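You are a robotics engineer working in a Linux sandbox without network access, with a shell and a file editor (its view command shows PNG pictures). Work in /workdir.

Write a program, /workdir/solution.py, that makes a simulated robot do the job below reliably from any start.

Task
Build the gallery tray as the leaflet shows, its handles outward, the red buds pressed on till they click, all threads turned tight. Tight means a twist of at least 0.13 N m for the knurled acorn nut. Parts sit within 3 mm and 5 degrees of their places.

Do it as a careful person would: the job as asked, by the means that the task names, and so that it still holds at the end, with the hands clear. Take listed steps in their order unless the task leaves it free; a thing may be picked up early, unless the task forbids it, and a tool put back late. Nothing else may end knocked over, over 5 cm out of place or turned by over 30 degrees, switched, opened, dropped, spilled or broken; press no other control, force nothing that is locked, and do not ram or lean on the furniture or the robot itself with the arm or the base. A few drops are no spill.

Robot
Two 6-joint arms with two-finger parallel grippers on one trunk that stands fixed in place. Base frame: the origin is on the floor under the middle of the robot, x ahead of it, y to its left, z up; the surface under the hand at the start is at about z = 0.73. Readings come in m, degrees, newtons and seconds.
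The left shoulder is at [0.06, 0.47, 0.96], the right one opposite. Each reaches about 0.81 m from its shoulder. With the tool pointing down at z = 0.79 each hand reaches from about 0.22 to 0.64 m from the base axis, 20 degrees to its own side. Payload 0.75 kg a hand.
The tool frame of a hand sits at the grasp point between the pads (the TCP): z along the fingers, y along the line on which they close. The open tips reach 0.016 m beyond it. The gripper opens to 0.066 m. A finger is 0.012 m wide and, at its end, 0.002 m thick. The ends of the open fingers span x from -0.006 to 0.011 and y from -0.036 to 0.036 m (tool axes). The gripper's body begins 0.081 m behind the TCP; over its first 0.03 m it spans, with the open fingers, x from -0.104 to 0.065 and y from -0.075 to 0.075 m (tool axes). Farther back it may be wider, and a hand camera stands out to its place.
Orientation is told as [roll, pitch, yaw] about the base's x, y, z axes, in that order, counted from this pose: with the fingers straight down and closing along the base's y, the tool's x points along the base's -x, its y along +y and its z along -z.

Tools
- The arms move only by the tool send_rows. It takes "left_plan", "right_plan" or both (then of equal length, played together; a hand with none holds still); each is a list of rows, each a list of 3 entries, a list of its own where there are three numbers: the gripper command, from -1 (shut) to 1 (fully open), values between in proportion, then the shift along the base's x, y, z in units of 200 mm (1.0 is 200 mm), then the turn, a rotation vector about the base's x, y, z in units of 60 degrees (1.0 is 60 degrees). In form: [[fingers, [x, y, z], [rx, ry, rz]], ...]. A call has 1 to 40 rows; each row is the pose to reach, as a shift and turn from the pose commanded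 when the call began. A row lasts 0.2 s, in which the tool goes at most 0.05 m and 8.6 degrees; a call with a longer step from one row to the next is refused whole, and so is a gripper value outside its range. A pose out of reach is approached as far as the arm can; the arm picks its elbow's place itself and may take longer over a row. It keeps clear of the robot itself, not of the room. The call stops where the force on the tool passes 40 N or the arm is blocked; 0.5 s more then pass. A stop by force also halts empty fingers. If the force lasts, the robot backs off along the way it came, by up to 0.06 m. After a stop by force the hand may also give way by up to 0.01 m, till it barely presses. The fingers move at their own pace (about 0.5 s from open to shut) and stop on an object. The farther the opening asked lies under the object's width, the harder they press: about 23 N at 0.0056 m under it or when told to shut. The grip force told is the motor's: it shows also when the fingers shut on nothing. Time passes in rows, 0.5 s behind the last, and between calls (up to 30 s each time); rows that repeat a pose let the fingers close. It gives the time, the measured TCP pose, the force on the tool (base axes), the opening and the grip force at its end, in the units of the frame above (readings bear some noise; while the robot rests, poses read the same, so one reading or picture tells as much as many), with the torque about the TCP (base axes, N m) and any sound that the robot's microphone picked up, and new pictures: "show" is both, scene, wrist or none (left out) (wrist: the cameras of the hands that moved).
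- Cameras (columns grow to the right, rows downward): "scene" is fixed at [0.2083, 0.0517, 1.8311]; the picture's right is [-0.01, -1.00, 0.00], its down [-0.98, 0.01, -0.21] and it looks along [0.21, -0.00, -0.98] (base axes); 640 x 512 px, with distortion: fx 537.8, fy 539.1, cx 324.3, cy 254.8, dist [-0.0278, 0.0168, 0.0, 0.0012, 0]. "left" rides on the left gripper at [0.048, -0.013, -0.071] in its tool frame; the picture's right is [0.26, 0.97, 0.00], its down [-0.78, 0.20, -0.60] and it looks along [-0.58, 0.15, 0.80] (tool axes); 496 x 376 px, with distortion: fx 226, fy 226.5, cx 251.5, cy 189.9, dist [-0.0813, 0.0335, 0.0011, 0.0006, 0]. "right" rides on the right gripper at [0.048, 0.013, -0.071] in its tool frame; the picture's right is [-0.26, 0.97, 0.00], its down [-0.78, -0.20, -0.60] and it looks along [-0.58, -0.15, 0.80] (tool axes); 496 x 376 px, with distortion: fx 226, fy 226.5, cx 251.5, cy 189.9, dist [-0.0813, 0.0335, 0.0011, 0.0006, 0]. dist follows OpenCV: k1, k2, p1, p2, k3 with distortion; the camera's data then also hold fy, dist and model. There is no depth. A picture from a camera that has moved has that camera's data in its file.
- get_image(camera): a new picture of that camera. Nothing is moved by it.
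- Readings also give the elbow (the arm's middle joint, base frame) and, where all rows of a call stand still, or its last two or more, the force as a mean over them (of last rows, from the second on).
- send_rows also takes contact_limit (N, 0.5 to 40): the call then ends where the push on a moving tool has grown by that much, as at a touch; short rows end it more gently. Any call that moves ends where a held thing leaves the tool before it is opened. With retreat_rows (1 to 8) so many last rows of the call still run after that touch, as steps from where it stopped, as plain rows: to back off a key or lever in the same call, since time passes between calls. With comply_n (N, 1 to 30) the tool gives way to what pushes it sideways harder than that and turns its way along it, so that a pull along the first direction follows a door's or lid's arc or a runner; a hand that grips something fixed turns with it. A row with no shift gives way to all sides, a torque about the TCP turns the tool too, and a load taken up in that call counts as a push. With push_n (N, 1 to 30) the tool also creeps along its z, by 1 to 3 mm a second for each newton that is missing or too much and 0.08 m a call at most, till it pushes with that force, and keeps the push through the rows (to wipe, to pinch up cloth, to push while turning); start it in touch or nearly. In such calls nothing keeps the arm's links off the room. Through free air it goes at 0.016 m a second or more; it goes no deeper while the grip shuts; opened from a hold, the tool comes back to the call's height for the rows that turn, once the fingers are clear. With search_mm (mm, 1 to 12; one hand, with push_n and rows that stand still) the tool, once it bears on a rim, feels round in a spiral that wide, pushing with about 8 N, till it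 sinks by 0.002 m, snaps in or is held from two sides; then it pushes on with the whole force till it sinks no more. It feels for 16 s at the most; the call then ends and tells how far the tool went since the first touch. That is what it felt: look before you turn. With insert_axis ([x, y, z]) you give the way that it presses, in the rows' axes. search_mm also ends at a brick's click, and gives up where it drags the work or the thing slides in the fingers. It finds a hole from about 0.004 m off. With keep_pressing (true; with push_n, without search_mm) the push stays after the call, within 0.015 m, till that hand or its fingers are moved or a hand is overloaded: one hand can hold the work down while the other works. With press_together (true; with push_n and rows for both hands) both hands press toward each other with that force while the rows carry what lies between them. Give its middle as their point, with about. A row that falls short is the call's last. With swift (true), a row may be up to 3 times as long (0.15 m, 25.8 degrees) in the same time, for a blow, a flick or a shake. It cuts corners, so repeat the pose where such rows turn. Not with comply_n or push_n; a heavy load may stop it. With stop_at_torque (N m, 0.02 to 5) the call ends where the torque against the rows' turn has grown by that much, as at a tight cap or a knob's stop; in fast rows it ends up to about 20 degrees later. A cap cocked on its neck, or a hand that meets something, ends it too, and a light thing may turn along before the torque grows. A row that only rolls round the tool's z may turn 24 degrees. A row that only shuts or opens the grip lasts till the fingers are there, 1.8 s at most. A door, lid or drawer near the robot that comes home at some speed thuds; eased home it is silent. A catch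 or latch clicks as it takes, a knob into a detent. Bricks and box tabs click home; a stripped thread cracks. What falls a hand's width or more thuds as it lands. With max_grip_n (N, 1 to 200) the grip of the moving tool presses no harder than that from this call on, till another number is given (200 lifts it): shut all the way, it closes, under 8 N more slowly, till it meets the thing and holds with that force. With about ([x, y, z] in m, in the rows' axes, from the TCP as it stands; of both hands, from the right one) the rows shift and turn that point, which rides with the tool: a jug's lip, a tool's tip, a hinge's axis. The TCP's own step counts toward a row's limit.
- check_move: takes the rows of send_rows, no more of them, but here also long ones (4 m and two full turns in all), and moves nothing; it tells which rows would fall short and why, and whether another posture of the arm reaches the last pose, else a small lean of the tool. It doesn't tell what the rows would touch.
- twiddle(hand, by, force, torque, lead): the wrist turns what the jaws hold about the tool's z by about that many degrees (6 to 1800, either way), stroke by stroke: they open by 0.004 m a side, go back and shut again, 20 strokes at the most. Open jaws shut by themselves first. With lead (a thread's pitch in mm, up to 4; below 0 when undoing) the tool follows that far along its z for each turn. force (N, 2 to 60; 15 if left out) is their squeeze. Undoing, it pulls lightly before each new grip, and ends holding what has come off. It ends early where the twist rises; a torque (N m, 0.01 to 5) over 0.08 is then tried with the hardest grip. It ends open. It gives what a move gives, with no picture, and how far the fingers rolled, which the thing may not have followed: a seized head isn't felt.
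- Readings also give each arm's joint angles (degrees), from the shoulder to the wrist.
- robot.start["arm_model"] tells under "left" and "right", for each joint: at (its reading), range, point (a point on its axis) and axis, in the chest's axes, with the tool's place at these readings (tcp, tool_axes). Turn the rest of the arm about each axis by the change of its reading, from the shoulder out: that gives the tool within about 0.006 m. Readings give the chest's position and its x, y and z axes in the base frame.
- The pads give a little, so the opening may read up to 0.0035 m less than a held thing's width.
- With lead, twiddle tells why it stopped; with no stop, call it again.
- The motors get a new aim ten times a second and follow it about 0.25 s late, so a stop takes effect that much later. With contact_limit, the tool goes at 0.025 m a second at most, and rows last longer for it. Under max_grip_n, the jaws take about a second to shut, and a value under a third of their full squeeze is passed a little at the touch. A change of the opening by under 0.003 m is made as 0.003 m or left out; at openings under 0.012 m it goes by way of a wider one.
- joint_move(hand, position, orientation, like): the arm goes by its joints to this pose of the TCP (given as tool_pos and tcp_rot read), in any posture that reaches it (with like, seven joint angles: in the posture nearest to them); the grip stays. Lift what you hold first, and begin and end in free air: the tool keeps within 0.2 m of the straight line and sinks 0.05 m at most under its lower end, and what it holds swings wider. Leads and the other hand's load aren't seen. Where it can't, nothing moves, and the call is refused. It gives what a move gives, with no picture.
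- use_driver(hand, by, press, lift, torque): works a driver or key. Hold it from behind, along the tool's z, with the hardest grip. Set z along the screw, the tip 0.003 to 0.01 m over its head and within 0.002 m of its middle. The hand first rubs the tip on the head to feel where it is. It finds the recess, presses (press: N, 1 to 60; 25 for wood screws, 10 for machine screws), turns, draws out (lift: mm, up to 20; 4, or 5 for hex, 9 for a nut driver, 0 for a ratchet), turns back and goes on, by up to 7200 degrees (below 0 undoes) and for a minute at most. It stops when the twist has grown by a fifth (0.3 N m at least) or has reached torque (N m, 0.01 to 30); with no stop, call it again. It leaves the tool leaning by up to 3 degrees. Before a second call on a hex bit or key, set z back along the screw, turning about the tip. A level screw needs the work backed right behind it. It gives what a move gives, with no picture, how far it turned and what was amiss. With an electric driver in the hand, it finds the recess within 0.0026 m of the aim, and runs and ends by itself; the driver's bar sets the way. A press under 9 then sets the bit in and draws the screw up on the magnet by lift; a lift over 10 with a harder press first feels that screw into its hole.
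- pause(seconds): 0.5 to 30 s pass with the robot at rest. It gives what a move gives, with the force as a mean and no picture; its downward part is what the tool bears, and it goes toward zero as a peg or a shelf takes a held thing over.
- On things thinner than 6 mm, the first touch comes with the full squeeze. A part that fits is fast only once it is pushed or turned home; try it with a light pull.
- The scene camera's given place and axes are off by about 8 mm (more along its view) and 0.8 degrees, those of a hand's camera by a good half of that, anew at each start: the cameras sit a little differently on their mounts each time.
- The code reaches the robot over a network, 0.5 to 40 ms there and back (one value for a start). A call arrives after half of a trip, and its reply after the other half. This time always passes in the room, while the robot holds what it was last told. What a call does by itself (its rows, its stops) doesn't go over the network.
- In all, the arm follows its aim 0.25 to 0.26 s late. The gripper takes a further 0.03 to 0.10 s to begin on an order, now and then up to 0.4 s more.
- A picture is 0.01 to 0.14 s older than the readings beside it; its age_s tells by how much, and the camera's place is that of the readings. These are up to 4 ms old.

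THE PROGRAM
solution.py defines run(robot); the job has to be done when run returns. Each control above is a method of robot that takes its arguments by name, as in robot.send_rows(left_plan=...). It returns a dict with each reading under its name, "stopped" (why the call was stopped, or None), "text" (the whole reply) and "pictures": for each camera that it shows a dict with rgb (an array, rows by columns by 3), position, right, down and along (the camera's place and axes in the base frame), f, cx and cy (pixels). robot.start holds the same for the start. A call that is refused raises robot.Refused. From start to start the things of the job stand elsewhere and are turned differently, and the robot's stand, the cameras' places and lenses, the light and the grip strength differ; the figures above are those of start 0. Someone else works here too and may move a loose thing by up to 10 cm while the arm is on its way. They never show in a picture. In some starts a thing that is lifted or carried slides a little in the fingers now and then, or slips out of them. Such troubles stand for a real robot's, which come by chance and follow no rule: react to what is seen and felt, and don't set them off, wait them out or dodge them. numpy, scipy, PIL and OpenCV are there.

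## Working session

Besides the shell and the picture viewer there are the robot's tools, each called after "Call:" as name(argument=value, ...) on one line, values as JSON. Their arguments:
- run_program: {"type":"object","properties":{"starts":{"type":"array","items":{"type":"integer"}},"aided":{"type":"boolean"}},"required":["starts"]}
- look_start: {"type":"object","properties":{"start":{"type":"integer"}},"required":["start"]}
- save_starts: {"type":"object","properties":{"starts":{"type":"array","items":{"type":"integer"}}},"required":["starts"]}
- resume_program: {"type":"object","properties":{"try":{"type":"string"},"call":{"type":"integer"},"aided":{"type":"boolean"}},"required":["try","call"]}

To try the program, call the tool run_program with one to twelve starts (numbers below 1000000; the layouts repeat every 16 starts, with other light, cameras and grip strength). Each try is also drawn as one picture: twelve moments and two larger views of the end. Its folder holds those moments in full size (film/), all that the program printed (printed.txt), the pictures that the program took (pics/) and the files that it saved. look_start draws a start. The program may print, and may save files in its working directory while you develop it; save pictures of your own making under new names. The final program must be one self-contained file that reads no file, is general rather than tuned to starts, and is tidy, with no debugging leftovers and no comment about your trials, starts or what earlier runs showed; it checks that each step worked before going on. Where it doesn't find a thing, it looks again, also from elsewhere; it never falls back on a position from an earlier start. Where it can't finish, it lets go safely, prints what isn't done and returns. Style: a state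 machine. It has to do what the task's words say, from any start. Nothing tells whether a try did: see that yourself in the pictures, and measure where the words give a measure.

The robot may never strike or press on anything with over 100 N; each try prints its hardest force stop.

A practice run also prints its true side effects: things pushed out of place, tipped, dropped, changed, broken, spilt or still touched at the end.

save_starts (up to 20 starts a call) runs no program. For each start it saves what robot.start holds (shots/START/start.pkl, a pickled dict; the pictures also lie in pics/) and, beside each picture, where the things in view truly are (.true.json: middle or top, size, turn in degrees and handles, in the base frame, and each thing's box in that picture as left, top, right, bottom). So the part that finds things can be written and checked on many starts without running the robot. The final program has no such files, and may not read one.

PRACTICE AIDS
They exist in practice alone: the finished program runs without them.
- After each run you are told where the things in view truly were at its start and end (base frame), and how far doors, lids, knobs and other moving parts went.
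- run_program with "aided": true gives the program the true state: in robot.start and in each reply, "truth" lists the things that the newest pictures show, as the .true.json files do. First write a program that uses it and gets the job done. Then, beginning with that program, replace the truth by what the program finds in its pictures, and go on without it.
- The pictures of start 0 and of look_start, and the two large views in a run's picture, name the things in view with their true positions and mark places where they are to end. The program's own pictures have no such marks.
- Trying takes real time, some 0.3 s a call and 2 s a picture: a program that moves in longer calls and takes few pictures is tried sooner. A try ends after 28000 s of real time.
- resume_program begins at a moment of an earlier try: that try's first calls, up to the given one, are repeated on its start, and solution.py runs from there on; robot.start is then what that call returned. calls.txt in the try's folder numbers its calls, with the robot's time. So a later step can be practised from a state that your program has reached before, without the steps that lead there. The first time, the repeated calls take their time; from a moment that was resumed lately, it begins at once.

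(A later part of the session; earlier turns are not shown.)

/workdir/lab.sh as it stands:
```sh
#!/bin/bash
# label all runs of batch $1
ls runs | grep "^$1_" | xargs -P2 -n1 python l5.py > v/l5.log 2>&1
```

Call:
run_program(starts=[43,45,46,47,51,53], aided=true)

```text
start 43: the program ran to its end; ended at 1556 s after 1055 calls; force stops 0; side effects: none; picture: runs/038_start43/film.png
truly, at the start (base frame, m): cast foot frame middle [0.54, 0.045, 0.779], turned -90.0 degrees; chased oblong plate middle [0.54, 0.338, 0.747], turned -90.0 degrees; baluster middle [0.389, 0.182, 0.755], turned -26.0 degrees; baluster middle [0.313, 0.11, 0.755], turned -84.0 degrees; baluster middle [0.338, 0.287, 0.755], turned 152.0 degrees; baluster middle [0.343, 0.015, 0.755], turned 14.0 degrees; baluster middle [0.331, 0.143, 0.755], turned 80.0 degrees; baluster middle [0.378, 0.461, 0.755], turned 151.0 degrees; gallery rail middle [0.54, -0.252, 0.751], turned -90.0 degrees; scroll handle middle [0.372, -0.306, 0.756], turned -90.0 degrees; scroll handle middle [0.372, 0.396, 0.756], turned 90.0 degrees; rosette middle [0.426, -0.073, 0.744], turned 20.0 degrees; rosette middle [0.297, -0.049, 0.734], turned 99.0 degrees; knurled acorn nut middle [0.326, 0.057, 0.749], turned -134.0 degrees; knurled acorn nut middle [0.425, -0.212, 0.749], turned -6.0 degrees; knurled acorn nut middle [0.3, -0.181, 0.739], turned 80.0 degrees
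truly, at the end (base frame, m): cast foot frame middle [0.5, 0.333, 0.779], turned -93.0 degrees; chased oblong plate middle [0.499, 0.334, 0.769], turned -93.0 degrees; baluster middle [0.45, 0.224, 0.78], turned -14.0 degrees; baluster middle [0.54, 0.219, 0.78], turned -87.0 degrees; baluster middle [0.573, 0.33, 0.78], turned 86.0 degrees; baluster middle [0.428, 0.338, 0.78], turned 139.0 degrees; baluster middle [0.551, 0.443, 0.78], turned -164.0 degrees; gallery rail middle [0.501, 0.335, 0.799], turned -93.0 degrees; scroll handle middle [0.507, 0.461, 0.819], turned 87.0 degrees; scroll handle middle [0.494, 0.206, 0.819], turned -93.0 degrees; rosette middle [0.429, 0.338, 0.807], turned 125.0 degrees; rosette middle [0.573, 0.33, 0.807], turned 172.0 degrees; knurled acorn nut middle [0.551, 0.443, 0.822], turned -142.0 degrees; knurled acorn nut middle [0.54, 0.219, 0.822], turned -141.0 degrees; knurled acorn nut middle [0.461, 0.448, 0.822], turned -135.0 degrees; knurled acorn nut middle [0.45, 0.224, 0.822], turned -161.0 degrees
Setback in step "baluster": the baluster is not where it was.
  (call 162)
Setback in step "handle": the fingers did not close on the handle.
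  (call 383)
The tray is built.
state done calls 1055 sim 1556s real 4294s cpu 85s setbacks 2

start 45: the program ran to its end; ended at 862 s after 526 calls; force stops 0; side effects: none; picture: runs/038_start45/film.png
truly, at the start (base frame, m): cast foot frame middle [0.593, 0.087, 0.774], turned 179.0 degrees; chased oblong plate middle [0.54, 0.438, 0.747], turned -90.0 degrees; baluster middle [0.506, 0.245, 0.755], turned -98.0 degrees; baluster middle [0.33, 0.223, 0.755], turned 76.0 degrees; baluster middle [0.323, 0.419, 0.755], turned 180.0 degrees; baluster middle [0.407, 0.357, 0.755], turned 34.0 degrees; baluster middle [0.356, 0.271, 0.755], turned 166.0 degrees; baluster middle [0.411, 0.423, 0.755], turned -174.0 degrees; gallery rail middle [0.54, -0.152, 0.751], turned -90.0 degrees; scroll handle middle [0.351, -0.208, 0.756], turned -99.0 degrees; scroll handle middle [0.374, 0.539, 0.756], turned 60.0 degrees; rosette middle [0.403, 0.01, 0.744], turned -90.0 degrees; rosette middle [0.288, 0.191, 0.734], turned 17.0 degrees; knurled acorn nut middle [0.335, 0.048, 0.749], turned -133.0 degrees; knurled acorn nut middle [0.352, -0.317, 0.742], turned -85.0 degrees; knurled acorn nut middle [0.284, 0.131, 0.739], turned 112.0 degrees
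truly, at the end (base frame, m): cast foot frame middle [0.535, 0.431, 0.779], turned -91.0 degrees; chased oblong plate middle [0.535, 0.432, 0.769], turned -92.0 degrees; baluster middle [0.583, 0.543, 0.78], turned -127.0 degrees; baluster middle [0.578, 0.318, 0.78], turned 60.0 degrees; baluster middle [0.464, 0.433, 0.78], turned 48.0 degrees; baluster middle [0.488, 0.321, 0.78], turned 167.0 degrees; baluster middle [0.493, 0.545, 0.78], turned -160.0 degrees; gallery rail middle [0.535, 0.431, 0.799], turned -92.0 degrees; scroll handle middle [0.539, 0.559, 0.819], turned 89.0 degrees; scroll handle middle [0.538, 0.307, 0.813], turned 89.0 degrees; rosette middle [0.392, 0.306, 0.744], turned -25.0 degrees; rosette middle [0.288, 0.191, 0.734], turned 17.0 degrees; knurled acorn nut middle [0.336, 0.046, 0.749], turned -52.0 degrees; knurled acorn nut middle [0.352, -0.317, 0.742], turned -85.0 degrees; knurled acorn nut middle [0.284, 0.131, 0.739], turned 112.0 degrees; enamel bud middle [0.347, 0.162, 0.75], turned -116.0 degrees
Setback in step "make_room": the frame slipped out of the fingers.
  (call 66)
Setback in step "handle": stopped in row 9 (left hand): the held thing left the tool; the commanded pose is now the measured one.
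  (call 358)
Setback in step "handle": the handle slipped out of the fingers.
  (call 426)
Giving up: no loose handle is to be found.
  (call 523)
Not done: 1 x handle, 4 x nut, 2 x rosette, 2 x bud
state handle calls 526 sim 862s real 1886s cpu 109s setbacks 4

start 46: the program ran to its end; ended at 1728 s after 1184 calls; force stops 1, the hardest at 46 N; side effects: none; picture: runs/038_start46/film.png
truly, at the start (base frame, m): cast foot frame middle [0.618, 0.125, 0.775], turned 88.0 degrees; chased oblong plate middle [0.548, 0.439, 0.747], turned -90.0 degrees; baluster middle [0.625, 0.276, 0.755], turned -57.0 degrees; baluster middle [0.286, 0.167, 0.745], turned -116.0 degrees; baluster middle [0.298, 0.421, 0.745], turned 5.0 degrees; baluster middle [0.374, 0.339, 0.755], turned 165.0 degrees; baluster middle [0.293, 0.221, 0.745], turned -52.0 degrees; baluster middle [0.366, 0.424, 0.755], turned -139.0 degrees; gallery rail middle [0.55, -0.151, 0.751], turned -90.0 degrees; scroll handle middle [0.353, -0.267, 0.756], turned -173.0 degrees; scroll handle middle [0.339, 0.568, 0.756], turned -149.0 degrees; rosette middle [0.402, 0.03, 0.744], turned 29.0 degrees; rosette middle [0.336, 0.108, 0.744], turned 52.0 degrees; knurled acorn nut middle [0.355, -0.021, 0.749], turned 19.0 degrees; knurled acorn nut middle [0.387, -0.148, 0.749], turned 83.0 degrees; knurled acorn nut middle [0.302, 0.006, 0.739], turned 133.0 degrees
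truly, at the end (base frame, m): cast foot frame middle [0.522, 0.438, 0.779], turned 90.0 degrees; chased oblong plate middle [0.522, 0.438, 0.769], turned -90.0 degrees; baluster middle [0.595, 0.437, 0.78], turned -55.0 degrees; baluster middle [0.451, 0.438, 0.78], turned -165.0 degrees; baluster middle [0.569, 0.549, 0.78], turned -9.0 degrees; baluster middle [0.478, 0.549, 0.78], turned -140.0 degrees; gallery rail middle [0.522, 0.438, 0.799], turned -90.0 degrees; scroll handle middle [0.524, 0.566, 0.819], turned 90.0 degrees; scroll handle middle [0.522, 0.31, 0.819], turned -90.0 degrees; rosette middle [0.451, 0.438, 0.807], turned 37.0 degrees; rosette middle [0.595, 0.437, 0.807], turned 82.0 degrees; knurled acorn nut middle [0.568, 0.55, 0.822], turned -7.0 degrees; knurled acorn nut middle [0.567, 0.326, 0.822], turned -65.0 degrees; knurled acorn nut middle [0.478, 0.55, 0.822], turned -124.0 degrees; knurled acorn nut middle [0.477, 0.326, 0.822], turned -127.0 degrees; enamel bud middle [0.379, 0.38, 0.747], turned -38.0 degrees
Setback in step "make_room": the nut is not where it was.
  (call 63)
Setback in step "rail": the bud is not where it was.
  (call 272)
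Setback in step "bud": there is no way to take the bud.
  (call 931)
Setback in step "bud": stopped in row 12 (left hand): the force on the tool passed its limit at 46 N (the readings are from after the stop); the commanded pose is now the measured one.
  (call 1079)
Giving up: the step "bud" does not work out.
  (call 1181)
Not done: 1 x bud
state bud calls 1184 sim 1728s real 4542s cpu 87s setbacks 5

start 47: the program ran to its end; ended at 1713 s after 1192 calls; force stops 0; side effects: none; picture: runs/038_start47/film.png
truly, at the start (base frame, m): cast foot frame middle [0.54, 0.045, 0.779], turned -90.0 degrees; chased oblong plate middle [0.54, 0.338, 0.747], turned -90.0 degrees; baluster middle [0.438, 0.174, 0.755], turned 165.0 degrees; baluster middle [0.338, 0.006, 0.755], turned -75.0 degrees; baluster middle [0.341, 0.461, 0.755], turned 31.0 degrees; baluster middle [0.366, 0.198, 0.755], turned 131.0 degrees; baluster middle [0.289, 0.198, 0.738], turned 88.0 degrees; baluster middle [0.331, 0.329, 0.755], turned -27.0 degrees; gallery rail middle [0.54, -0.252, 0.751], turned -90.0 degrees; scroll handle middle [0.399, -0.332, 0.756], turned 175.0 degrees; scroll handle middle [0.372, 0.396, 0.756], turned 90.0 degrees; rosette middle [0.403, -0.09, 0.744], turned -90.0 degrees; rosette middle [0.312, -0.144, 0.744], turned -170.0 degrees; knurled acorn nut middle [0.287, 0.048, 0.739], turned 165.0 degrees; knurled acorn nut middle [0.405, -0.248, 0.749], turned -139.0 degrees; knurled acorn nut middle [0.291, 0.125, 0.739], turned 32.0 degrees
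truly, at the end (base frame, m): cast foot frame middle [0.49, 0.332, 0.779], turned -91.0 degrees; chased oblong plate middle [0.49, 0.331, 0.769], turned -91.0 degrees; baluster middle [0.448, 0.444, 0.78], turned 143.0 degrees; baluster middle [0.533, 0.219, 0.78], turned -16.0 degrees; baluster middle [0.538, 0.443, 0.78], turned -15.0 degrees; baluster middle [0.444, 0.22, 0.78], turned 127.0 degrees; baluster middle [0.563, 0.33, 0.78], turned 170.0 degrees; baluster middle [0.418, 0.333, 0.78], turned -26.0 degrees; gallery rail middle [0.491, 0.331, 0.799], turned -91.0 degrees; scroll handle middle [0.493, 0.459, 0.819], turned 89.0 degrees; scroll handle middle [0.488, 0.204, 0.819], turned -91.0 degrees; rosette middle [0.348, 0.204, 0.744], turned -30.0 degrees; rosette middle [0.312, -0.144, 0.744], turned -170.0 degrees; knurled acorn nut middle [0.37, 0.087, 0.752], turned -180.0 degrees; knurled acorn nut middle [0.443, 0.221, 0.822], turned 174.0 degrees; knurled acorn nut middle [0.538, 0.443, 0.822], turned 39.0 degrees
Setback in step "baluster": the fingers did not close on the baluster.
  (call 270)
Setback in step "nut": the fingers did not close on the nut.
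  (call 595)
Setback in step "nut": the fingers did not close on the nut.
  (call 732)
Setback in step "nut": the fingers did not close on the nut.
  (call 748)
Setback in step "nut": the fingers did not close on the nut.
  (call 890)
Setback in step "nut": the fingers did not close on the nut.
  (call 906)
Setback in step "nut": the fingers did not close on the nut.
  (call 918)
Giving up: the step "nut" does not work out.
  (call 1189)
Not done: 1 x nut, 2 x rosette, 2 x bud
state nut calls 1192 sim 1713s real 4289s cpu 102s setbacks 8

start 51: the program ran to its end; ended at 894 s after 599 calls; force stops 2, the hardest at 52 N; side effects: none; picture: runs/038_start51/film.png
truly, at the start (base frame, m): cast foot frame middle [0.562, 0.093, 0.774], turned 9.0 degrees; chased oblong plate middle [0.622, 0.373, 0.747], turned 91.0 degrees; baluster middle [0.403, 0.175, 0.755], turned -90.0 degrees; baluster middle [0.357, 0.233, 0.755], turned -169.0 degrees; baluster middle [0.411, 0.311, 0.755], turned 23.0 degrees; baluster middle [0.281, 0.076, 0.738], turned 88.0 degrees; baluster middle [0.339, 0.076, 0.755], turned 130.0 degrees; baluster middle [0.375, 0.273, 0.755], turned -177.0 degrees; gallery rail middle [0.54, -0.252, 0.751], turned -90.0 degrees; scroll handle middle [0.372, -0.306, 0.756], turned -90.0 degrees; scroll handle middle [0.324, 0.446, 0.756], turned -168.0 degrees; rosette middle [0.6, -0.061, 0.744], turned -74.0 degrees; rosette middle [0.298, 0.037, 0.734], turned 69.0 degrees; knurled acorn nut middle [0.433, -0.133, 0.749], turned -13.0 degrees; knurled acorn nut middle [0.363, -0.354, 0.749], turned 132.0 degrees; knurled acorn nut middle [0.298, -0.159, 0.739], turned -57.0 degrees
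truly, at the end (base frame, m): cast foot frame middle [0.454, 0.11, 0.779], turned 103.0 degrees; chased oblong plate middle [0.453, 0.11, 0.769], turned 103.0 degrees; baluster middle [0.435, -0.009, 0.78], turned -72.0 degrees; baluster middle [0.384, 0.094, 0.78], turned -141.0 degrees; baluster middle [0.385, 0.209, 0.78], turned 49.0 degrees; baluster middle [0.525, 0.126, 0.78], turned 93.0 degrees; baluster middle [0.523, 0.01, 0.78], turned 172.0 degrees; gallery rail middle [0.455, 0.11, 0.799], turned 103.0 degrees; scroll handle middle [0.342, 0.066, 0.756], turned 26.0 degrees; rosette middle [0.6, -0.061, 0.744], turned -74.0 degrees; rosette middle [0.298, 0.037, 0.734], turned 69.0 degrees; knurled acorn nut middle [0.435, -0.13, 0.749], turned 66.0 degrees; knurled acorn nut middle [0.365, -0.352, 0.749], turned 53.0 degrees; knurled acorn nut middle [0.298, -0.159, 0.739], turned -57.0 degrees; knurled acorn nut middle [0.317, -0.255, 0.749], turned -21.0 degrees; enamel bud middle [0.328, -0.015, 0.748], turned -131.0 degrees
Setback in step "make_room": the frame slipped out of the fingers.
  (call 150)
Setback in step "plate": stopped in row 5 (left hand): the held thing left the tool; the commanded pose is now the measured one.
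  (call 189)
Setback in step "baluster": the fingers did not close on the baluster.
  (call 382)
Setback in step "rail": stopped in row 11 (left hand): the held thing left the tool; the commanded pose is now the measured one.
  (call 466)
Setback in step "handle": stopped in row 12 (left hand): the held thing left the tool; the commanded pose is now the measured one.
  (call 532)
Setback in step "handle": the arm fell short of its aim.
  (call 542)
Setback in step "handle": the handle is not where it was.
  (call 554)
Setback in step "draw": there is no way to take the baluster.
  (call 560)
Setback in step "draw": there is no way to take the baluster.
  (call 564)
Setback in step "draw": there is no way to take the baluster.
  (call 568)
Setback in step "draw": there is no way to take the baluster.
  (call 572)
Setback in step "draw": the baluster is not where it was.
  (call 582)
Setback in step "draw": there is no way to take the baluster.
  (call 586)
Setback in step "draw": stopped in row 4 (left hand): the force on the tool passed its limit at 49 N (the readings are from after the stop); the commanded pose is now the measured one.
  (call 593)
  (call 596)
Not done: 2 x handle, 4 x nut, 2 x rosette, 2 x bud
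HALT setbacks
state draw calls 599 sim 894s real 2073s cpu 75s setbacks 15

start 53: the program ran to its end; ended at 1077 s after 640 calls; force stops 0; side effects: none; picture: runs/038_start53/film.png
truly, at the start (base frame, m): cast foot frame middle [0.585, 0.152, 0.774], turned 2.0 degrees; chased oblong plate middle [0.576, 0.4, 0.747], turned -94.0 degrees; baluster middle [0.386, 0.226, 0.755], turned -168.0 degrees; baluster middle [0.327, 0.109, 0.755], turned 95.0 degrees; baluster middle [0.366, 0.342, 0.755], turned -137.0 degrees; baluster middle [0.296, 0.159, 0.745], turned -111.0 degrees; baluster middle [0.421, 0.292, 0.755], turned -86.0 degrees; baluster middle [0.334, 0.388, 0.755], turned 134.0 degrees; gallery rail middle [0.54, -0.202, 0.751], turned -90.0 degrees; scroll handle middle [0.372, -0.315, 0.756], turned -44.0 degrees; scroll handle middle [0.325, 0.508, 0.756], turned 73.0 degrees; rosette middle [0.611, -0.04, 0.744], turned 124.0 degrees; rosette middle [0.324, -0.045, 0.744], turned 159.0 degrees; knurled acorn nut middle [0.315, 0.058, 0.749], turned 5.0 degrees; knurled acorn nut middle [0.419, -0.169, 0.749], turned 39.0 degrees; knurled acorn nut middle [0.399, -0.112, 0.749], turned -126.0 degrees
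truly, at the end (base frame, m): cast foot frame middle [0.502, 0.366, 0.779], turned 89.0 degrees; chased oblong plate middle [0.501, 0.366, 0.769], turned -91.0 degrees; baluster middle [0.55, 0.476, 0.78], turned 175.0 degrees; baluster middle [0.545, 0.252, 0.78], turned -15.0 degrees; baluster middle [0.43, 0.368, 0.78], turned -139.0 degrees; baluster middle [0.454, 0.255, 0.78], turned -101.0 degrees; baluster middle [0.46, 0.478, 0.78], turned 132.0 degrees; gallery rail middle [0.503, 0.365, 0.799], turned 89.0 degrees; scroll handle middle [0.496, 0.242, 0.813], turned 89.0 degrees; scroll handle middle [0.506, 0.493, 0.819], turned 89.0 degrees; rosette middle [0.324, -0.045, 0.744], turned 159.0 degrees; knurled acorn nut middle [0.318, 0.057, 0.749], turned -13.0 degrees; knurled acorn nut middle [0.42, -0.167, 0.749], turned 75.0 degrees; knurled acorn nut middle [0.4, -0.114, 0.749], turned -68.0 degrees; knurled acorn nut middle [0.336, -0.167, 0.749], turned 73.0 degrees; enamel bud middle [0.287, 0.014, 0.738], turned 174.0 degrees
Setback in step "make_room": the frame slipped out of the fingers.
  (call 68)
Setback in step "baluster": stopped in row 7 (left hand): the held thing left the tool; the commanded pose is now the measured one.
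  (call 250)
Setback in step "handle": stopped in row 20 (right hand): the held thing left the tool; the commanded pose is now the measured one.
  (call 482)
Setback in step "handle": the handle is not where it was.
  (call 500)
Setback in step "handle": the handle is not where it was.
  (call 514)
Setback in step "handle": the handle slipped out of the fingers.
  (call 526)
Giving up: no loose handle is to be found.
  (call 637)
Not done: 1 x handle, 4 x nut, 2 x rosette, 2 x bud
state handle calls 640 sim 1077s real 2218s cpu 134s setbacks 7
```

```bash
cd /workdir; tail -2 v/w8.log; (nohup ./lab.sh 038 > /dev/null 2>&1 &) ; cat src/g_work.py
```

```text
14406 0.95 [0.3446 0.8721] 200 [97 61 21 22]
done 15271


# ---------------------------------------------------------------- handling

DROOP_PER_MM = 5.6
CARRYING_PACE = {'frame': .012, 'plate': .02, 'rail': .024}


class Worker:
    """What the hands do: look, fetch, put down, drag and mount. The left hand builds; the right one helps."""

    def __init__(self, robot):
        self.robot, self.world, self.segmenter = robot, World(), Segmenter()
        self.left, self.right = (Hand(robot, self.world, side) for side in ('left', 'right'))
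        self.planner = Planner(self.world, self.left)
        self.views, self.parked, self.patches, self.unseen, self.subject = [], set(), None, None, None

    @property
    def frame(self):
        frames = self.world.known('frame')
        if not frames:
            raise Setback('the frame is not where it was')
        return frames[0]

    def take_view(self, hand):
        picture = self.robot.get_image(camera=hand.side)['pictures'][hand.side]
        hand.read_camera(picture)
        return View(hand, picture, self.segmenter(picture['rgb']))

    def take_in(self, view):
        fits = self.world.observe(view)
        near = np.linalg.norm(self.patches - view.eye, axis=1) < .31
        self.unseen &= ~(near & view.shows(self.patches, 15) & (view.label_at(view.project(self.patches)) != FINGER))
        self.views = self.views[-7:] + [view]
        return fits

    def look(self, hand, *watchers):
        """Takes in a picture of each hand; what the first one holds may have slid since the last."""
        if hand.held:
            self.check_hold(hand)
            self.loosen_hold(hand, .3, (.5, .4, .15) if hand.held.kind in DROOP else (.4, 1, .4))
        return [self.take_in(self.take_view(each)) for each in (hand, *watchers)][0]

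    def loosen_hold(self, hand, shift, turns):
        hand.held.loosen(doubt_about(hand.R, hand.held.p - hand.p - hand.R @ TIP, (shift, shift / 3, shift), turns))

    def check_hold(self, hand):
        if hand.opening < max(hand.hold - 5.5 * MM, .4 * hand.hold):
            raise Setback(f'the {hand.held.kind} slipped out of the fingers')

    def look_from(self, hand, pose):
        self.use(hand)
        if not hand.held:
            hand.set_grip(WIDE_OPEN)
        self.travel(hand, *pose)
        return self.look(hand)

    def survey(self):
        """Looks over the table with both hands, and learns the arms' errors from what they see."""
        views = []
        for hand in self.world.hands:
            hand.command(DOWN, np.array([.33, .04 - hand.sign * .3, .98]))
        for hand in (self.right, self.left):
            self.use(hand)
            hand.set_grip(WIDE_OPEN)
            for x, y, z, yaw, pitch in ((.45, .1, .96, -25, 18), (.32, .06, .92, -20, 0), (.43, .22, .93, 5, 0),
                                        (.5, .24, .93, -80, 0), (.33, .36, .93, -5, 0), (.47, .36, .95, 65, 8)):
                R = rot_z(-hand.sign * yaw * DEG) @ rot_y(-pitch * DEG) @ DOWN
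                hand.go((R, np.array([x, -hand.sign * y + .04, z]), .04, False))
                views.append(self.take_view(hand))
        with self.world.looking_back():
            if not self.world.calibrate(views):
                raise Setback('the mat is nowhere to be seen')
            self.patches = self.planner.mat_grid(*(BOARD + [.08, .06]), .025)
            self.unseen = np.ones(len(self.patches), bool)
            for view in views:
                self.take_in(view)

    def search(self, found, near, sight=-UP):
        """Looks at one unseen patch of the table after another, from near on, till found() holds."""
        while self.unseen.any() and not found():
            open_ = self.patches[self.unseen]
            first = open_[np.linalg.norm(open_ - near, axis=1).argmin()]
            target = open_[np.linalg.norm(open_ - first, axis=1) < .09].mean(0)
            self.unseen &= np.linalg.norm(self.patches - first, axis=1) > .03
            for hand in sorted(self.world.hands, key=lambda h: norm(h.shoulder - target) + .1 * (h in self.parked)):
                pose = self.planner.viewpoint(hand, target, .23, self.skyline(), sight)
                if pose:
                    self.look_from(hand, pose)
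                    with self.world.looking_back():
                        self.world.locate_missing(self.views)
                    break
        return found()

    def find(self, kind):
        """The loose parts of a kind; if none is known, the table is searched, twice over and from two sides."""
        for sight in (-UP, unit(np.array([-.4, .3, -1]))):
            if not self.world.loose(kind):
                self.unseen[:], self.views = True, []
                self.search(lambda: bool(self.world.loose(kind)), self.world.last_seen.get(kind, self.world.mat.p), sight)
        if not self.world.loose(kind):
            raise Stuck(f'no loose {kind} is to be found')
        return self.world.loose(kind)

    def skyline(self):
        """The height above which things can be carried."""
        tops = [t.cloud()[:, 2].max() for t in self.world.things if t.parent not in self.world.hands]
        return max(tops + [MAT_TOP + (.035 if self.world.known('frame') else .08)]) + .018

    def cruising_height(self, hand, R):
        """The tool's height for passing over everything; a handle that is held by its end may swing down."""
        own = gripper_corners(WIDE_OPEN)
        if hand.held:
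            own = np.r_[own, CLOUDS[hand.held.kind] @ hand.held.own_R.T + hand.held.own_p]
        depth = -(own @ R[2]).min()
        if hand.held and hand.held.kind == 'handle' and norm(hand.held.own_p - TIP) > .025:
            depth = .1
        return self.skyline() + depth + .01 * hand.laden

    def close_to(self, hand, R, p, distance, angle):
        return norm((p - hand.p)[:2]) < distance and norm(turn_of(R @ hand.R.T)) < angle * DEG

    def travel(self, hand, R, p):
        """Goes up, over everything and down to a pose."""
        pace, legs = CARRYING_PACE.get(hand.held and hand.held.kind, .04), []
        if not self.close_to(hand, R, p, .022, 22):
            high = max(self.cruising_height(hand, hand.R), self.cruising_height(hand, R))
            for _ in range(2 * (pace < .04)):
                if hand.p[2] < high - 8 * MM:
                    hand.go((hand.R, np.r_[hand.p[:2], high], .5 * pace))
            if hand.p[2] < high - 3 * MM:
                legs.append((hand.R, np.r_[hand.p[:2], high], .75 * pace))
            legs.append((R, np.r_[p[:2], max(high, p[2])], pace, False))
        if not legs or legs[-1][1][2] > p[2]:
            legs.append((R, p, .65 * pace))
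        hand.go(*legs)

    def park(self, hand):
        if hand not in self.parked:
            self.travel(hand, DOWN, np.array([.31, .04 - hand.sign * .42, .95]))
            self.parked.add(hand)

    def use(self, hand):
        self.park(self.left if hand is self.right else self.right)
        self.parked.discard(hand)

    def post_watcher(self):
        """Sets the right hand where it sees the frame slantwise, clear of the left one and of what that holds."""
        R, p = self.frame.pose()
        sweep = np.concatenate([p + footprint('plate') @ R.T + z * UP for z in (.08, .12, .16, .2)])
        sweep = np.r_[sweep, sweep[-len(sweep) // 2:] - [.13, 0, -.05], BODY_FACE @ self.left.R.T + self.left.p]
        for distance in (.26, .3, .35, .4, .46):
            pose = self.planner.viewpoint(self.right, p + .06 * UP, distance, self.skyline(),
                                          unit(np.array([.35, .7, -.55])), sweep)
            if pose:
                self.right.set_grip(WIDE_OPEN)
                self.travel(self.right, *pose)
                self.parked.discard(self.right)
                return [self.right]
        return []

    def look_at(self, thing, count):
        """Looks at a thing, from another side for each count; returns its fit."""
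        for hand in sorted(self.world.hands, key=lambda h: norm(h.shoulder - thing.p) + .2 * (h in self.parked)):
            pose = self.planner.viewpoint(hand, thing.middle, .18, self.skyline(), unit(level(2 * count) / 3 - UP))
            if pose:
                return self.look_from(hand, pose).get(thing)
        return None

    def look_again(self, thing, count):
        (thing.parent or thing).loosen(doubt(2, 2, 8, 8) if thing.kind in RADIUS else doubt(3, 3, 2, 1.5))
        return self.look_at(thing, count)

    def grasp(self, thing, hands, grips, goals):
        """Goes to a thing, looks at it from close by and shuts the fingers on it; returns thing, hand and grip."""
        looked, misfits = None, 0
        for _ in range(7):
            self.subject, plan = thing, self.planner.best_pick(thing, hands, grips(thing), goals(thing))
            if not plan:
                self.look_again(thing, thing.failures)
                raise Setback(f'there is no way to take the {thing.kind}')
            _, hand, grip = plan
            cloud = thing.cloud()
            top = cloud[np.linalg.norm((cloud - grip.pad)[:, :2], axis=1) < .045, 2].max()
            above = grip.p + UP * max(.025, top + .012 - (grip.p + grip.R @ TIP)[2])
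            hand.set_grip(grip.width)
            if hand is looked and self.close_to(hand, grip.R, above, 7 * MM, 17):
                break
            self.use(hand)
            self.travel(hand, grip.R, above)
            fit = self.look(hand).get(thing)
            looked, root = hand, thing.parent or thing
            if not root.lost and not (fit and fit.taken):
                misfits += 1
                fit = self.look_again(thing, misfits)
                if misfits > 2 or misfits > 1 and not (fit and fit.taken):
                    self.world.forget(root)
                looked = None
            if root.lost:
                near = [t for t in self.world.loose(thing.kind) if norm(t.p - thing.p) < .04]
                if not near:
                    raise Setback(f'the {thing.kind} is not where it was')
                thing, looked = near[0], looked if misfits < 2 else hand
        else:
            raise Setback(f'the {thing.kind} cannot be made out')
        hand.settle(grip.R, np.r_[above[:2], min(above[2], hand.p[2])], 2 * MM, 1)
        hand.go((grip.R, grip.p + 5 * MM * UP, .012))
        hand.settle(grip.R, grip.p + 5 * MM * UP, 3 * MM, 1)
        hand.line_up(((grip.pad - grip.p) @ grip.R)[None], grip.pad[None], (.7 if thing.kind == 'nut' else 1.1) * MM)
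        height = grip.p[2] - 1.5 * MM * (thing.kind == 'plate')
        hand.sink(height, firmly=True)
        if hand.p[2] > height + 1.2 * MM:
            hand.relax()
        hand.work_fingers(None)
        hand.hold = grip.hold
        if not max(grip.hold - 4.5 * MM, .45 * grip.hold) < hand.opening < grip.hold + 3.5 * MM:
            thing.loosen(doubt(3, 1, 5, 10) if thing.kind in RADIUS else doubt(3, 1, .5, 2))
            hand.work_fingers(grip.width)
            raise Setback(f'the fingers did not close on the {thing.kind}')
        return thing, hand, grip

    def pick(self, thing, hands, mounting, goals):
        """Takes a thing and lifts it; returns the hand that holds it."""
        thing, hand, grip = self.grasp(thing, hands, lambda t: self.planner.grips(t, mounting), goals)
        R, p = hand.pose()
        squared = swing(grip.closing, R[:, 1])
        pad = grip.pad - R[:, 1] * ((grip.pad - p) @ R[:, 1])
        pose = squared @ thing.R, pad + squared @ (thing.p - grip.pad)
        hand.held, hand.taken_from = thing, thing.pose()
        turns = (1, 3, 3) if thing.kind in RADIUS else (4 if thing.kind == 'plate' else 2.5, 2, 1)

        def hold(degrees):
            own_R, own_p = drooped(*pose, pad, degrees)
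            own_R, own_p, lever = R.T @ own_R, (own_p - p) @ R, (own_p - pad) @ R
            spread = doubt_about(hand.R, hand.R @ lever, (.9, .25, .9), turns)
            thing.put(hand.R @ own_R, hand.p + hand.R @ own_p, spread, hand)

        expected = np.mean(DROOP.get(thing.kind, 0))
        hold(expected)
        if thing.kind in DROOP:
            hand.change_load(True)
            relief = turn(unit(np.cross(UP, pose[1] - pad)) * -expected * DEG)
            R, p = relief @ R, pad + relief @ (p - pad)
            nearer = self.planner.haul(hand, pose[1]) * (thing.kind == 'frame')
            if nearer.any():
                hand.go((R, p + .02 * UP, .006), (R, p + nearer + .032 * UP, .005), touching=True)
                self.loosen_hold(hand, .5, (2, 2, 6))
            hand.go((R, p + nearer + .05 * UP, .006))
            if thing.kind == 'plate':
                hold(np.clip((hand.opening / MM - 2.3) * DROOP_PER_MM, 0, 26))
            self.look(hand)
        return hand

    def let_go(self, hand, spare, rise):
        """Opens the fingers by spare, leaves the thing where it is and rises; returns the thing."""
        thing, hand.held = hand.held, None
        if thing:
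            thing.put(*thing.pose(), doubt(1.5, 1.5, 4, 4) if thing.kind in RADIUS else doubt(2, 2.5, 1.5, 1))
        hand.work_fingers(min(hand.opening + spare, WIDE_OPEN))
        if thing and thing.kind in DROOP:
            hand.change_load(False)
        hand.go((hand.R, hand.p + rise * UP, .015))
        return thing

    def place_for(self, hand, preference):
        """The tool's pose, the held thing's and the fingers' spare opening for putting it down; None if nowhere."""
        thing, obstacles = hand.held, self.planner.obstacles(hand.held)
        back = Goals(hand.taken_from[:1], hand.taken_from[1:], [0], spare=6 * MM)
        for goals in (self.planner.free_places(thing, preference), back):
            _, R, p, index = self.planner.best_goal(hand, thing.own_R, thing.own_p, hand.opening, goals, hand.joints,
                                                    obstacles)
            if R is not None:
                return R, p, goals.Rs[index], goals.ps[index], goals.spare
        return None

    def put_down(self, hand, preference):
        thing, place = hand.held, None
        for attempt in range(4):
            place = self.place_for(hand, preference) or place
            if not place:
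                raise Setback(f'there is no place for the {thing.kind}')
            R, p, resting_R, resting_p, spare = place
            if attempt and self.close_to(hand, R, p, .022, 22):
                break
            self.travel(hand, R, p + UP * (.04 if thing.kind in DROOP else .022))
            self.look(hand)
        hand.settle(R, np.r_[p[:2], hand.p[2]], 3 * MM, 1)
        hand.go((R, p + 4 * MM * UP, .01))
        hand.go((R, p - UP * {'frame': 12, 'plate': 7, 'rail': 5}.get(thing.kind, 2) * MM, .003), touching=True)
        self.check_hold(hand)
        middle = thing.middle
        self.let_go(hand, spare, .06 if thing.kind == 'frame' else .035)
        if thing.kind in RADIUS and abs(resting_R[2, 2]) > .8:
            thing.put(np.eye(3), np.r_[middle[:2], self.world.floor_at(middle)], doubt(2.5, .5, 2, 2))
        else:
            thing.put(resting_R, np.r_[thing.p[:2], resting_p[2]], doubt(3, 1, 3, 3))
            self.look(hand)

    def transfer(self, things, preference):
        """Moves the one of these things that is moved most easily to a better place, standing up if it can be."""
        def goals(thing):
            return self.planner.free_places(thing, preference)

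        plans = [(self.planner.best_pick(t, self.world.hands, self.planner.grips(t, False), goals(t)), t) for t in things]
        thing = min(plans, key=lambda entry: (entry[0][0] if entry[0] else 50) + entry[1].failures)[1]
        self.put_down(self.pick(thing, self.world.hands, False, goals), preference)

    def drag(self, plate, R, p):
        """Draws the frame, by the rim of the plate on it, to this pose."""
        frame, shift = self.frame, (p - self.frame.p) * [1, 1, 0]
        pinch = max(PINCHES['plate'], key=lambda entry: unit(plate.R @ (np.array(entry[0]) * [1, 1, 0])) @ shift)
        _, hand, _ = self.grasp(plate, [self.left], lambda t: self.planner.large_grips(t, [pinch], (0, 15)),
                                lambda t: None)
        turned = swing(frame.R[:, 0], R[:, 0] * np.sign(R[:, 0] @ frame.R[:, 0]))
        tool, start = turned @ hand.R, hand.p + 1.5 * MM * UP
        way = (p + turned @ (start - frame.p) - start) * [1, 1, 0]
        out = unit(turned @ plate.R @ (np.array(pinch[0]) * [1, 1, 0]))
        for part in (.4, .7, 1) if norm(way) > .08 else (1,):
            before = hand.p
            hand.go((tool, start + way - (1 - part) * out * (way @ out), .012), touching=True)
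            origin = frame.p + (hand.p - before) * [1, 1, 0]
            frame.put(frame.R, origin, doubt_about(np.eye(3), origin - hand.p, (2, 2, .5), (.3, .3, 4)))
            self.look(hand)
            if hand.opening < 1 * MM or frame.lost:
                break
        hand.relax()
        self.let_go(hand, 10 * MM, .06)
        frame.loosen(doubt(2, .3, .2, 1.5))
        self.inspect(frame.p, 2)

    def inspect(self, target, count):
        """Looks down on a place on the tray from several sides."""
        for angle in (-100, 20, 140)[:count]:
            pose = self.planner.viewpoint(self.left, target + .03 * UP, .22, self.skyline(),
                                          unit(.4 * level(angle * DEG) - UP))
            if pose:
                self.look_from(self.left, pose)

    def mount(self, seats):
        """Brings the part in the left hand over the studs of one of these seats and down on to it."""
        hand, thing, goals = self.left, self.left.held, self.planner.seat_goals(self.frame, seats)
        _, R, _, index = self.planner.best_goal(hand, thing.own_R, thing.own_p, hand.opening, goals, hand.joints,
                                                self.planner.obstacles(thing))
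        if R is None:
            raise Setback(f'the {thing.kind} cannot be brought to its seat')
        fitting = Fitting(self, goals.seats[index], self.frame.R.T @ goals.Rs[index])
        if not fitting.engage():
            fitting.seat.failures += 1
            raise Setback(f'the {thing.kind} does not go on')
        hand.caught = True
        return fitting

    def attach(self, thing, seat):
        """From now on the thing rides on the frame."""
        frame = self.frame
        R = max((frame.R @ R for R in seat.turns), key=lambda R: R[:, 0] @ thing.R[:, 0])
        spread = doubt(.4, .3, *(1, 1) if thing.kind in RADIUS else (.1, .4 if thing.kind == 'handle' else .15))
        if thing.kind in LARGE:
            frame.loosen(doubt(norm((frame.p + frame.R @ seat.p - thing.p)[:2]) / MM, 0, 0, .3))
        thing.put(R, frame.p + frame.R @ seat.p, spread, frame)
        seat.part = thing

    def seated(self, thing, seat):
        """Whether a large part is seen to lie on its seat."""
        holes = (seat.holes @ thing.R.T + thing.p - self.frame.p) @ self.frame.R
        return any((abs(holes - seat.holes @ R.T - seat.p) < np.array([6, 6, 5]) * MM).all() for R in seat.turns)

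    def free_hands(self):
        """After a setback: puts down what is held, or lets go of it where it is, and rises."""
        for hand in self.world.hands:
            if hand in self.parked:
                continue
            thing = hand.held
            try:
                if thing and not hand.caught:
                    self.check_hold(hand)
                    hand.go((hand.R, np.r_[hand.p[:2], max(hand.p[2], self.cruising_height(hand, hand.R))], .012))
                    if thing.kind in RADIUS and not self.world.known('frame'):
                        self.find('frame')
                    self.put_down(hand, self.planner.handy(thing.kind))
            except Setback:
                self.lower(hand)
            hand.caught = False
            self.let_go(hand, 7 * MM, np.clip(.9 - hand.p[2], .005, .07))

    def lower(self, hand):
        """Brings what the hand still holds down to whatever lies under it; what has fallen is forgotten."""
        thing = hand.held
        if not thing:
            return
        try:
            self.check_hold(hand)
        except Setback:
            self.world.forget(thing)
            hand.held = None
            if thing.kind in DROOP:
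                hand.change_load(False)
            return
        cloud, (R, p) = thing.cloud(), hand.pose()
        drop = (cloud[:, 2] - self.world.floor_at(cloud)).min()
        for depth in np.linspace(0, drop, int(max(drop, 0) / .01) + 2)[1:] if drop > 0 else ():
            hand.go((R, p - depth * UP, .006), touching=True)
            if hand.p[2] - p[2] + depth > 6 * MM:
                break


class Fitting:
    """The left hand with a part over its seat. turn is the part's turn there, or the tool's with a round part."""

    def __init__(self, worker, seat, turn_):
        self.worker, self.hand, self.thing, self.seat, self.turn = worker, worker.left, worker.left.held, seat, turn_
        self.watchers, self.round = [], seat.kind in RADIUS

    def aim(self, gap):
        """The tool's pose with the part's underside this far (mm) above the studs' tops."""
        R, p = self.worker.frame.pose()
        tool = R @ self.turn if self.round else R @ self.turn @ self.thing.own_R.T
        if self.seat.kind in ('baluster', 'rosette'):
            axis = tool @ self.thing.own_R[:, 2]
            tool = turn(.7 * turn_of(swing(axis, R[:, 2] * np.sign(axis[2])))) @ tool
        return tool, p + R @ [*self.seat.p[:2], self.seat.top + gap * MM] - tool @ self.thing.own_p

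    def tops(self):
        """The ends of the studs, one for each of the part's holes."""
        R, p = self.worker.frame.pose()
        studs = self.seat.holes @ self.turn.T + self.seat.p
        return p + np.c_[studs[:, :2], np.where(abs(studs[:, 0]) < .01, .0756, .078)] @ R.T

    def gaps(self):
        """For each hole how far (mm) it lies above the end of its stud."""
        return (self.seat.holes @ self.thing.R.T + self.thing.p - self.tops())[:, 2] / MM

    def look(self):
        self.worker.look(self.hand, *self.watchers)

    def centre(self, gap, tolerance, beside=0):
        """Hovers this far (mm) above the studs, where the shoulder will bring the holes down on them, or beside."""
        R, p = self.aim(gap)
        self.hand.go((R, p + beside, .008))
        self.hand.settle(R, p + beside, 3 * MM, 2)
        self.hand.line_up(self.seat.holes @ self.thing.own_R.T + self.thing.own_p, self.tops() + beside, tolerance * MM)

    def sink(self, gap):
        self.hand.sink(self.aim(gap)[1][2])

    def engage(self):
        """Gets the part's holes over the studs' ends; returns whether it did."""
        for attempt in range(4):
            self.worker.travel(self.hand, *self.aim(28))
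            if self.thing.kind in DROOP and not self.watchers:
                self.watchers = self.worker.post_watcher()
            self.look()
            for gap in (12,) if self.round else (20, 12, 7):
                self.hand.go((*self.aim(gap), .01))
                self.look()
            if self.round and abs(self.thing.own_R[2, 2]) < np.cos(12 * DEG):
                raise Setback(f'the {self.thing.kind} has turned in the fingers')
            if (self.feel_in if self.seat.kind in ('nut', 'bud') else self.slip_on)(attempt):
                return True
            self.hand.go((self.hand.R, self.hand.p + .012 * UP, .008), touching=True)
            self.worker.loosen_hold(self.hand, .8, (2, 2, .5))
            self.worker.frame.loosen(doubt(.5, 0, 0, .2))
        return False

    def slip_on(self, attempt):
        """Lowers a part that the studs pass through."""
        depth = -7 if self.round else -9
        self.centre(4 if self.round else 5, .5 if self.round else .7)
        self.sink(depth)
        for wiggled in (False, True):
            if wiggled:
                self.hand.wiggle(*self.aim(0), (2.6 + .5 * attempt) * MM, 7 * MM, 0 if self.round else .9 * DEG)
            if not self.round:
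                self.worker.loosen_hold(self.hand, .5, (2, 1, .3))
                self.look()
            if self.gaps().max() < (-3.8 if self.round else -2.5):
                return True
        return False

    def height(self):
        return self.hand.chain(self.hand.joints)[1][2] / MM

    def feel_in(self, attempt):
        """Lowers a cap: it is on when it sinks deeper than where it bore on the stud's end beside its hole."""
        self.centre(4, 1, self.aim(0)[0][:, 1] * 3.5 * MM * (-1) ** attempt)
        self.sink(-5)
        bearing, self.top = self.height(), self.gaps()[0]
        self.centre(self.top + 3.5, .4)
        self.sink(self.top - 6)
        if self.height() > bearing - 1.2:
            self.hand.wiggle(*self.aim(0), (2.2 + .4 * attempt) * MM, 5 * MM)
        return self.height() < bearing - 1.2

    def push_home(self):
        """Slides the part down the studs to its seat."""
        depth = (self.seat.p[2] - self.seat.top) / MM
        for gap in np.r_[np.linspace(self.gaps().mean(), depth + 4, 2 + int(-depth / 18))[1:], depth - 2.5]:
            self.hand.go((*self.aim(gap), .007), touching=True)
            if self.gaps().min() > gap + 5.5:
                self.hand.wiggle(*self.aim(gap), 1.8 * MM, 7 * MM)
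                if self.gaps().min() > gap + 7:
                    break
```

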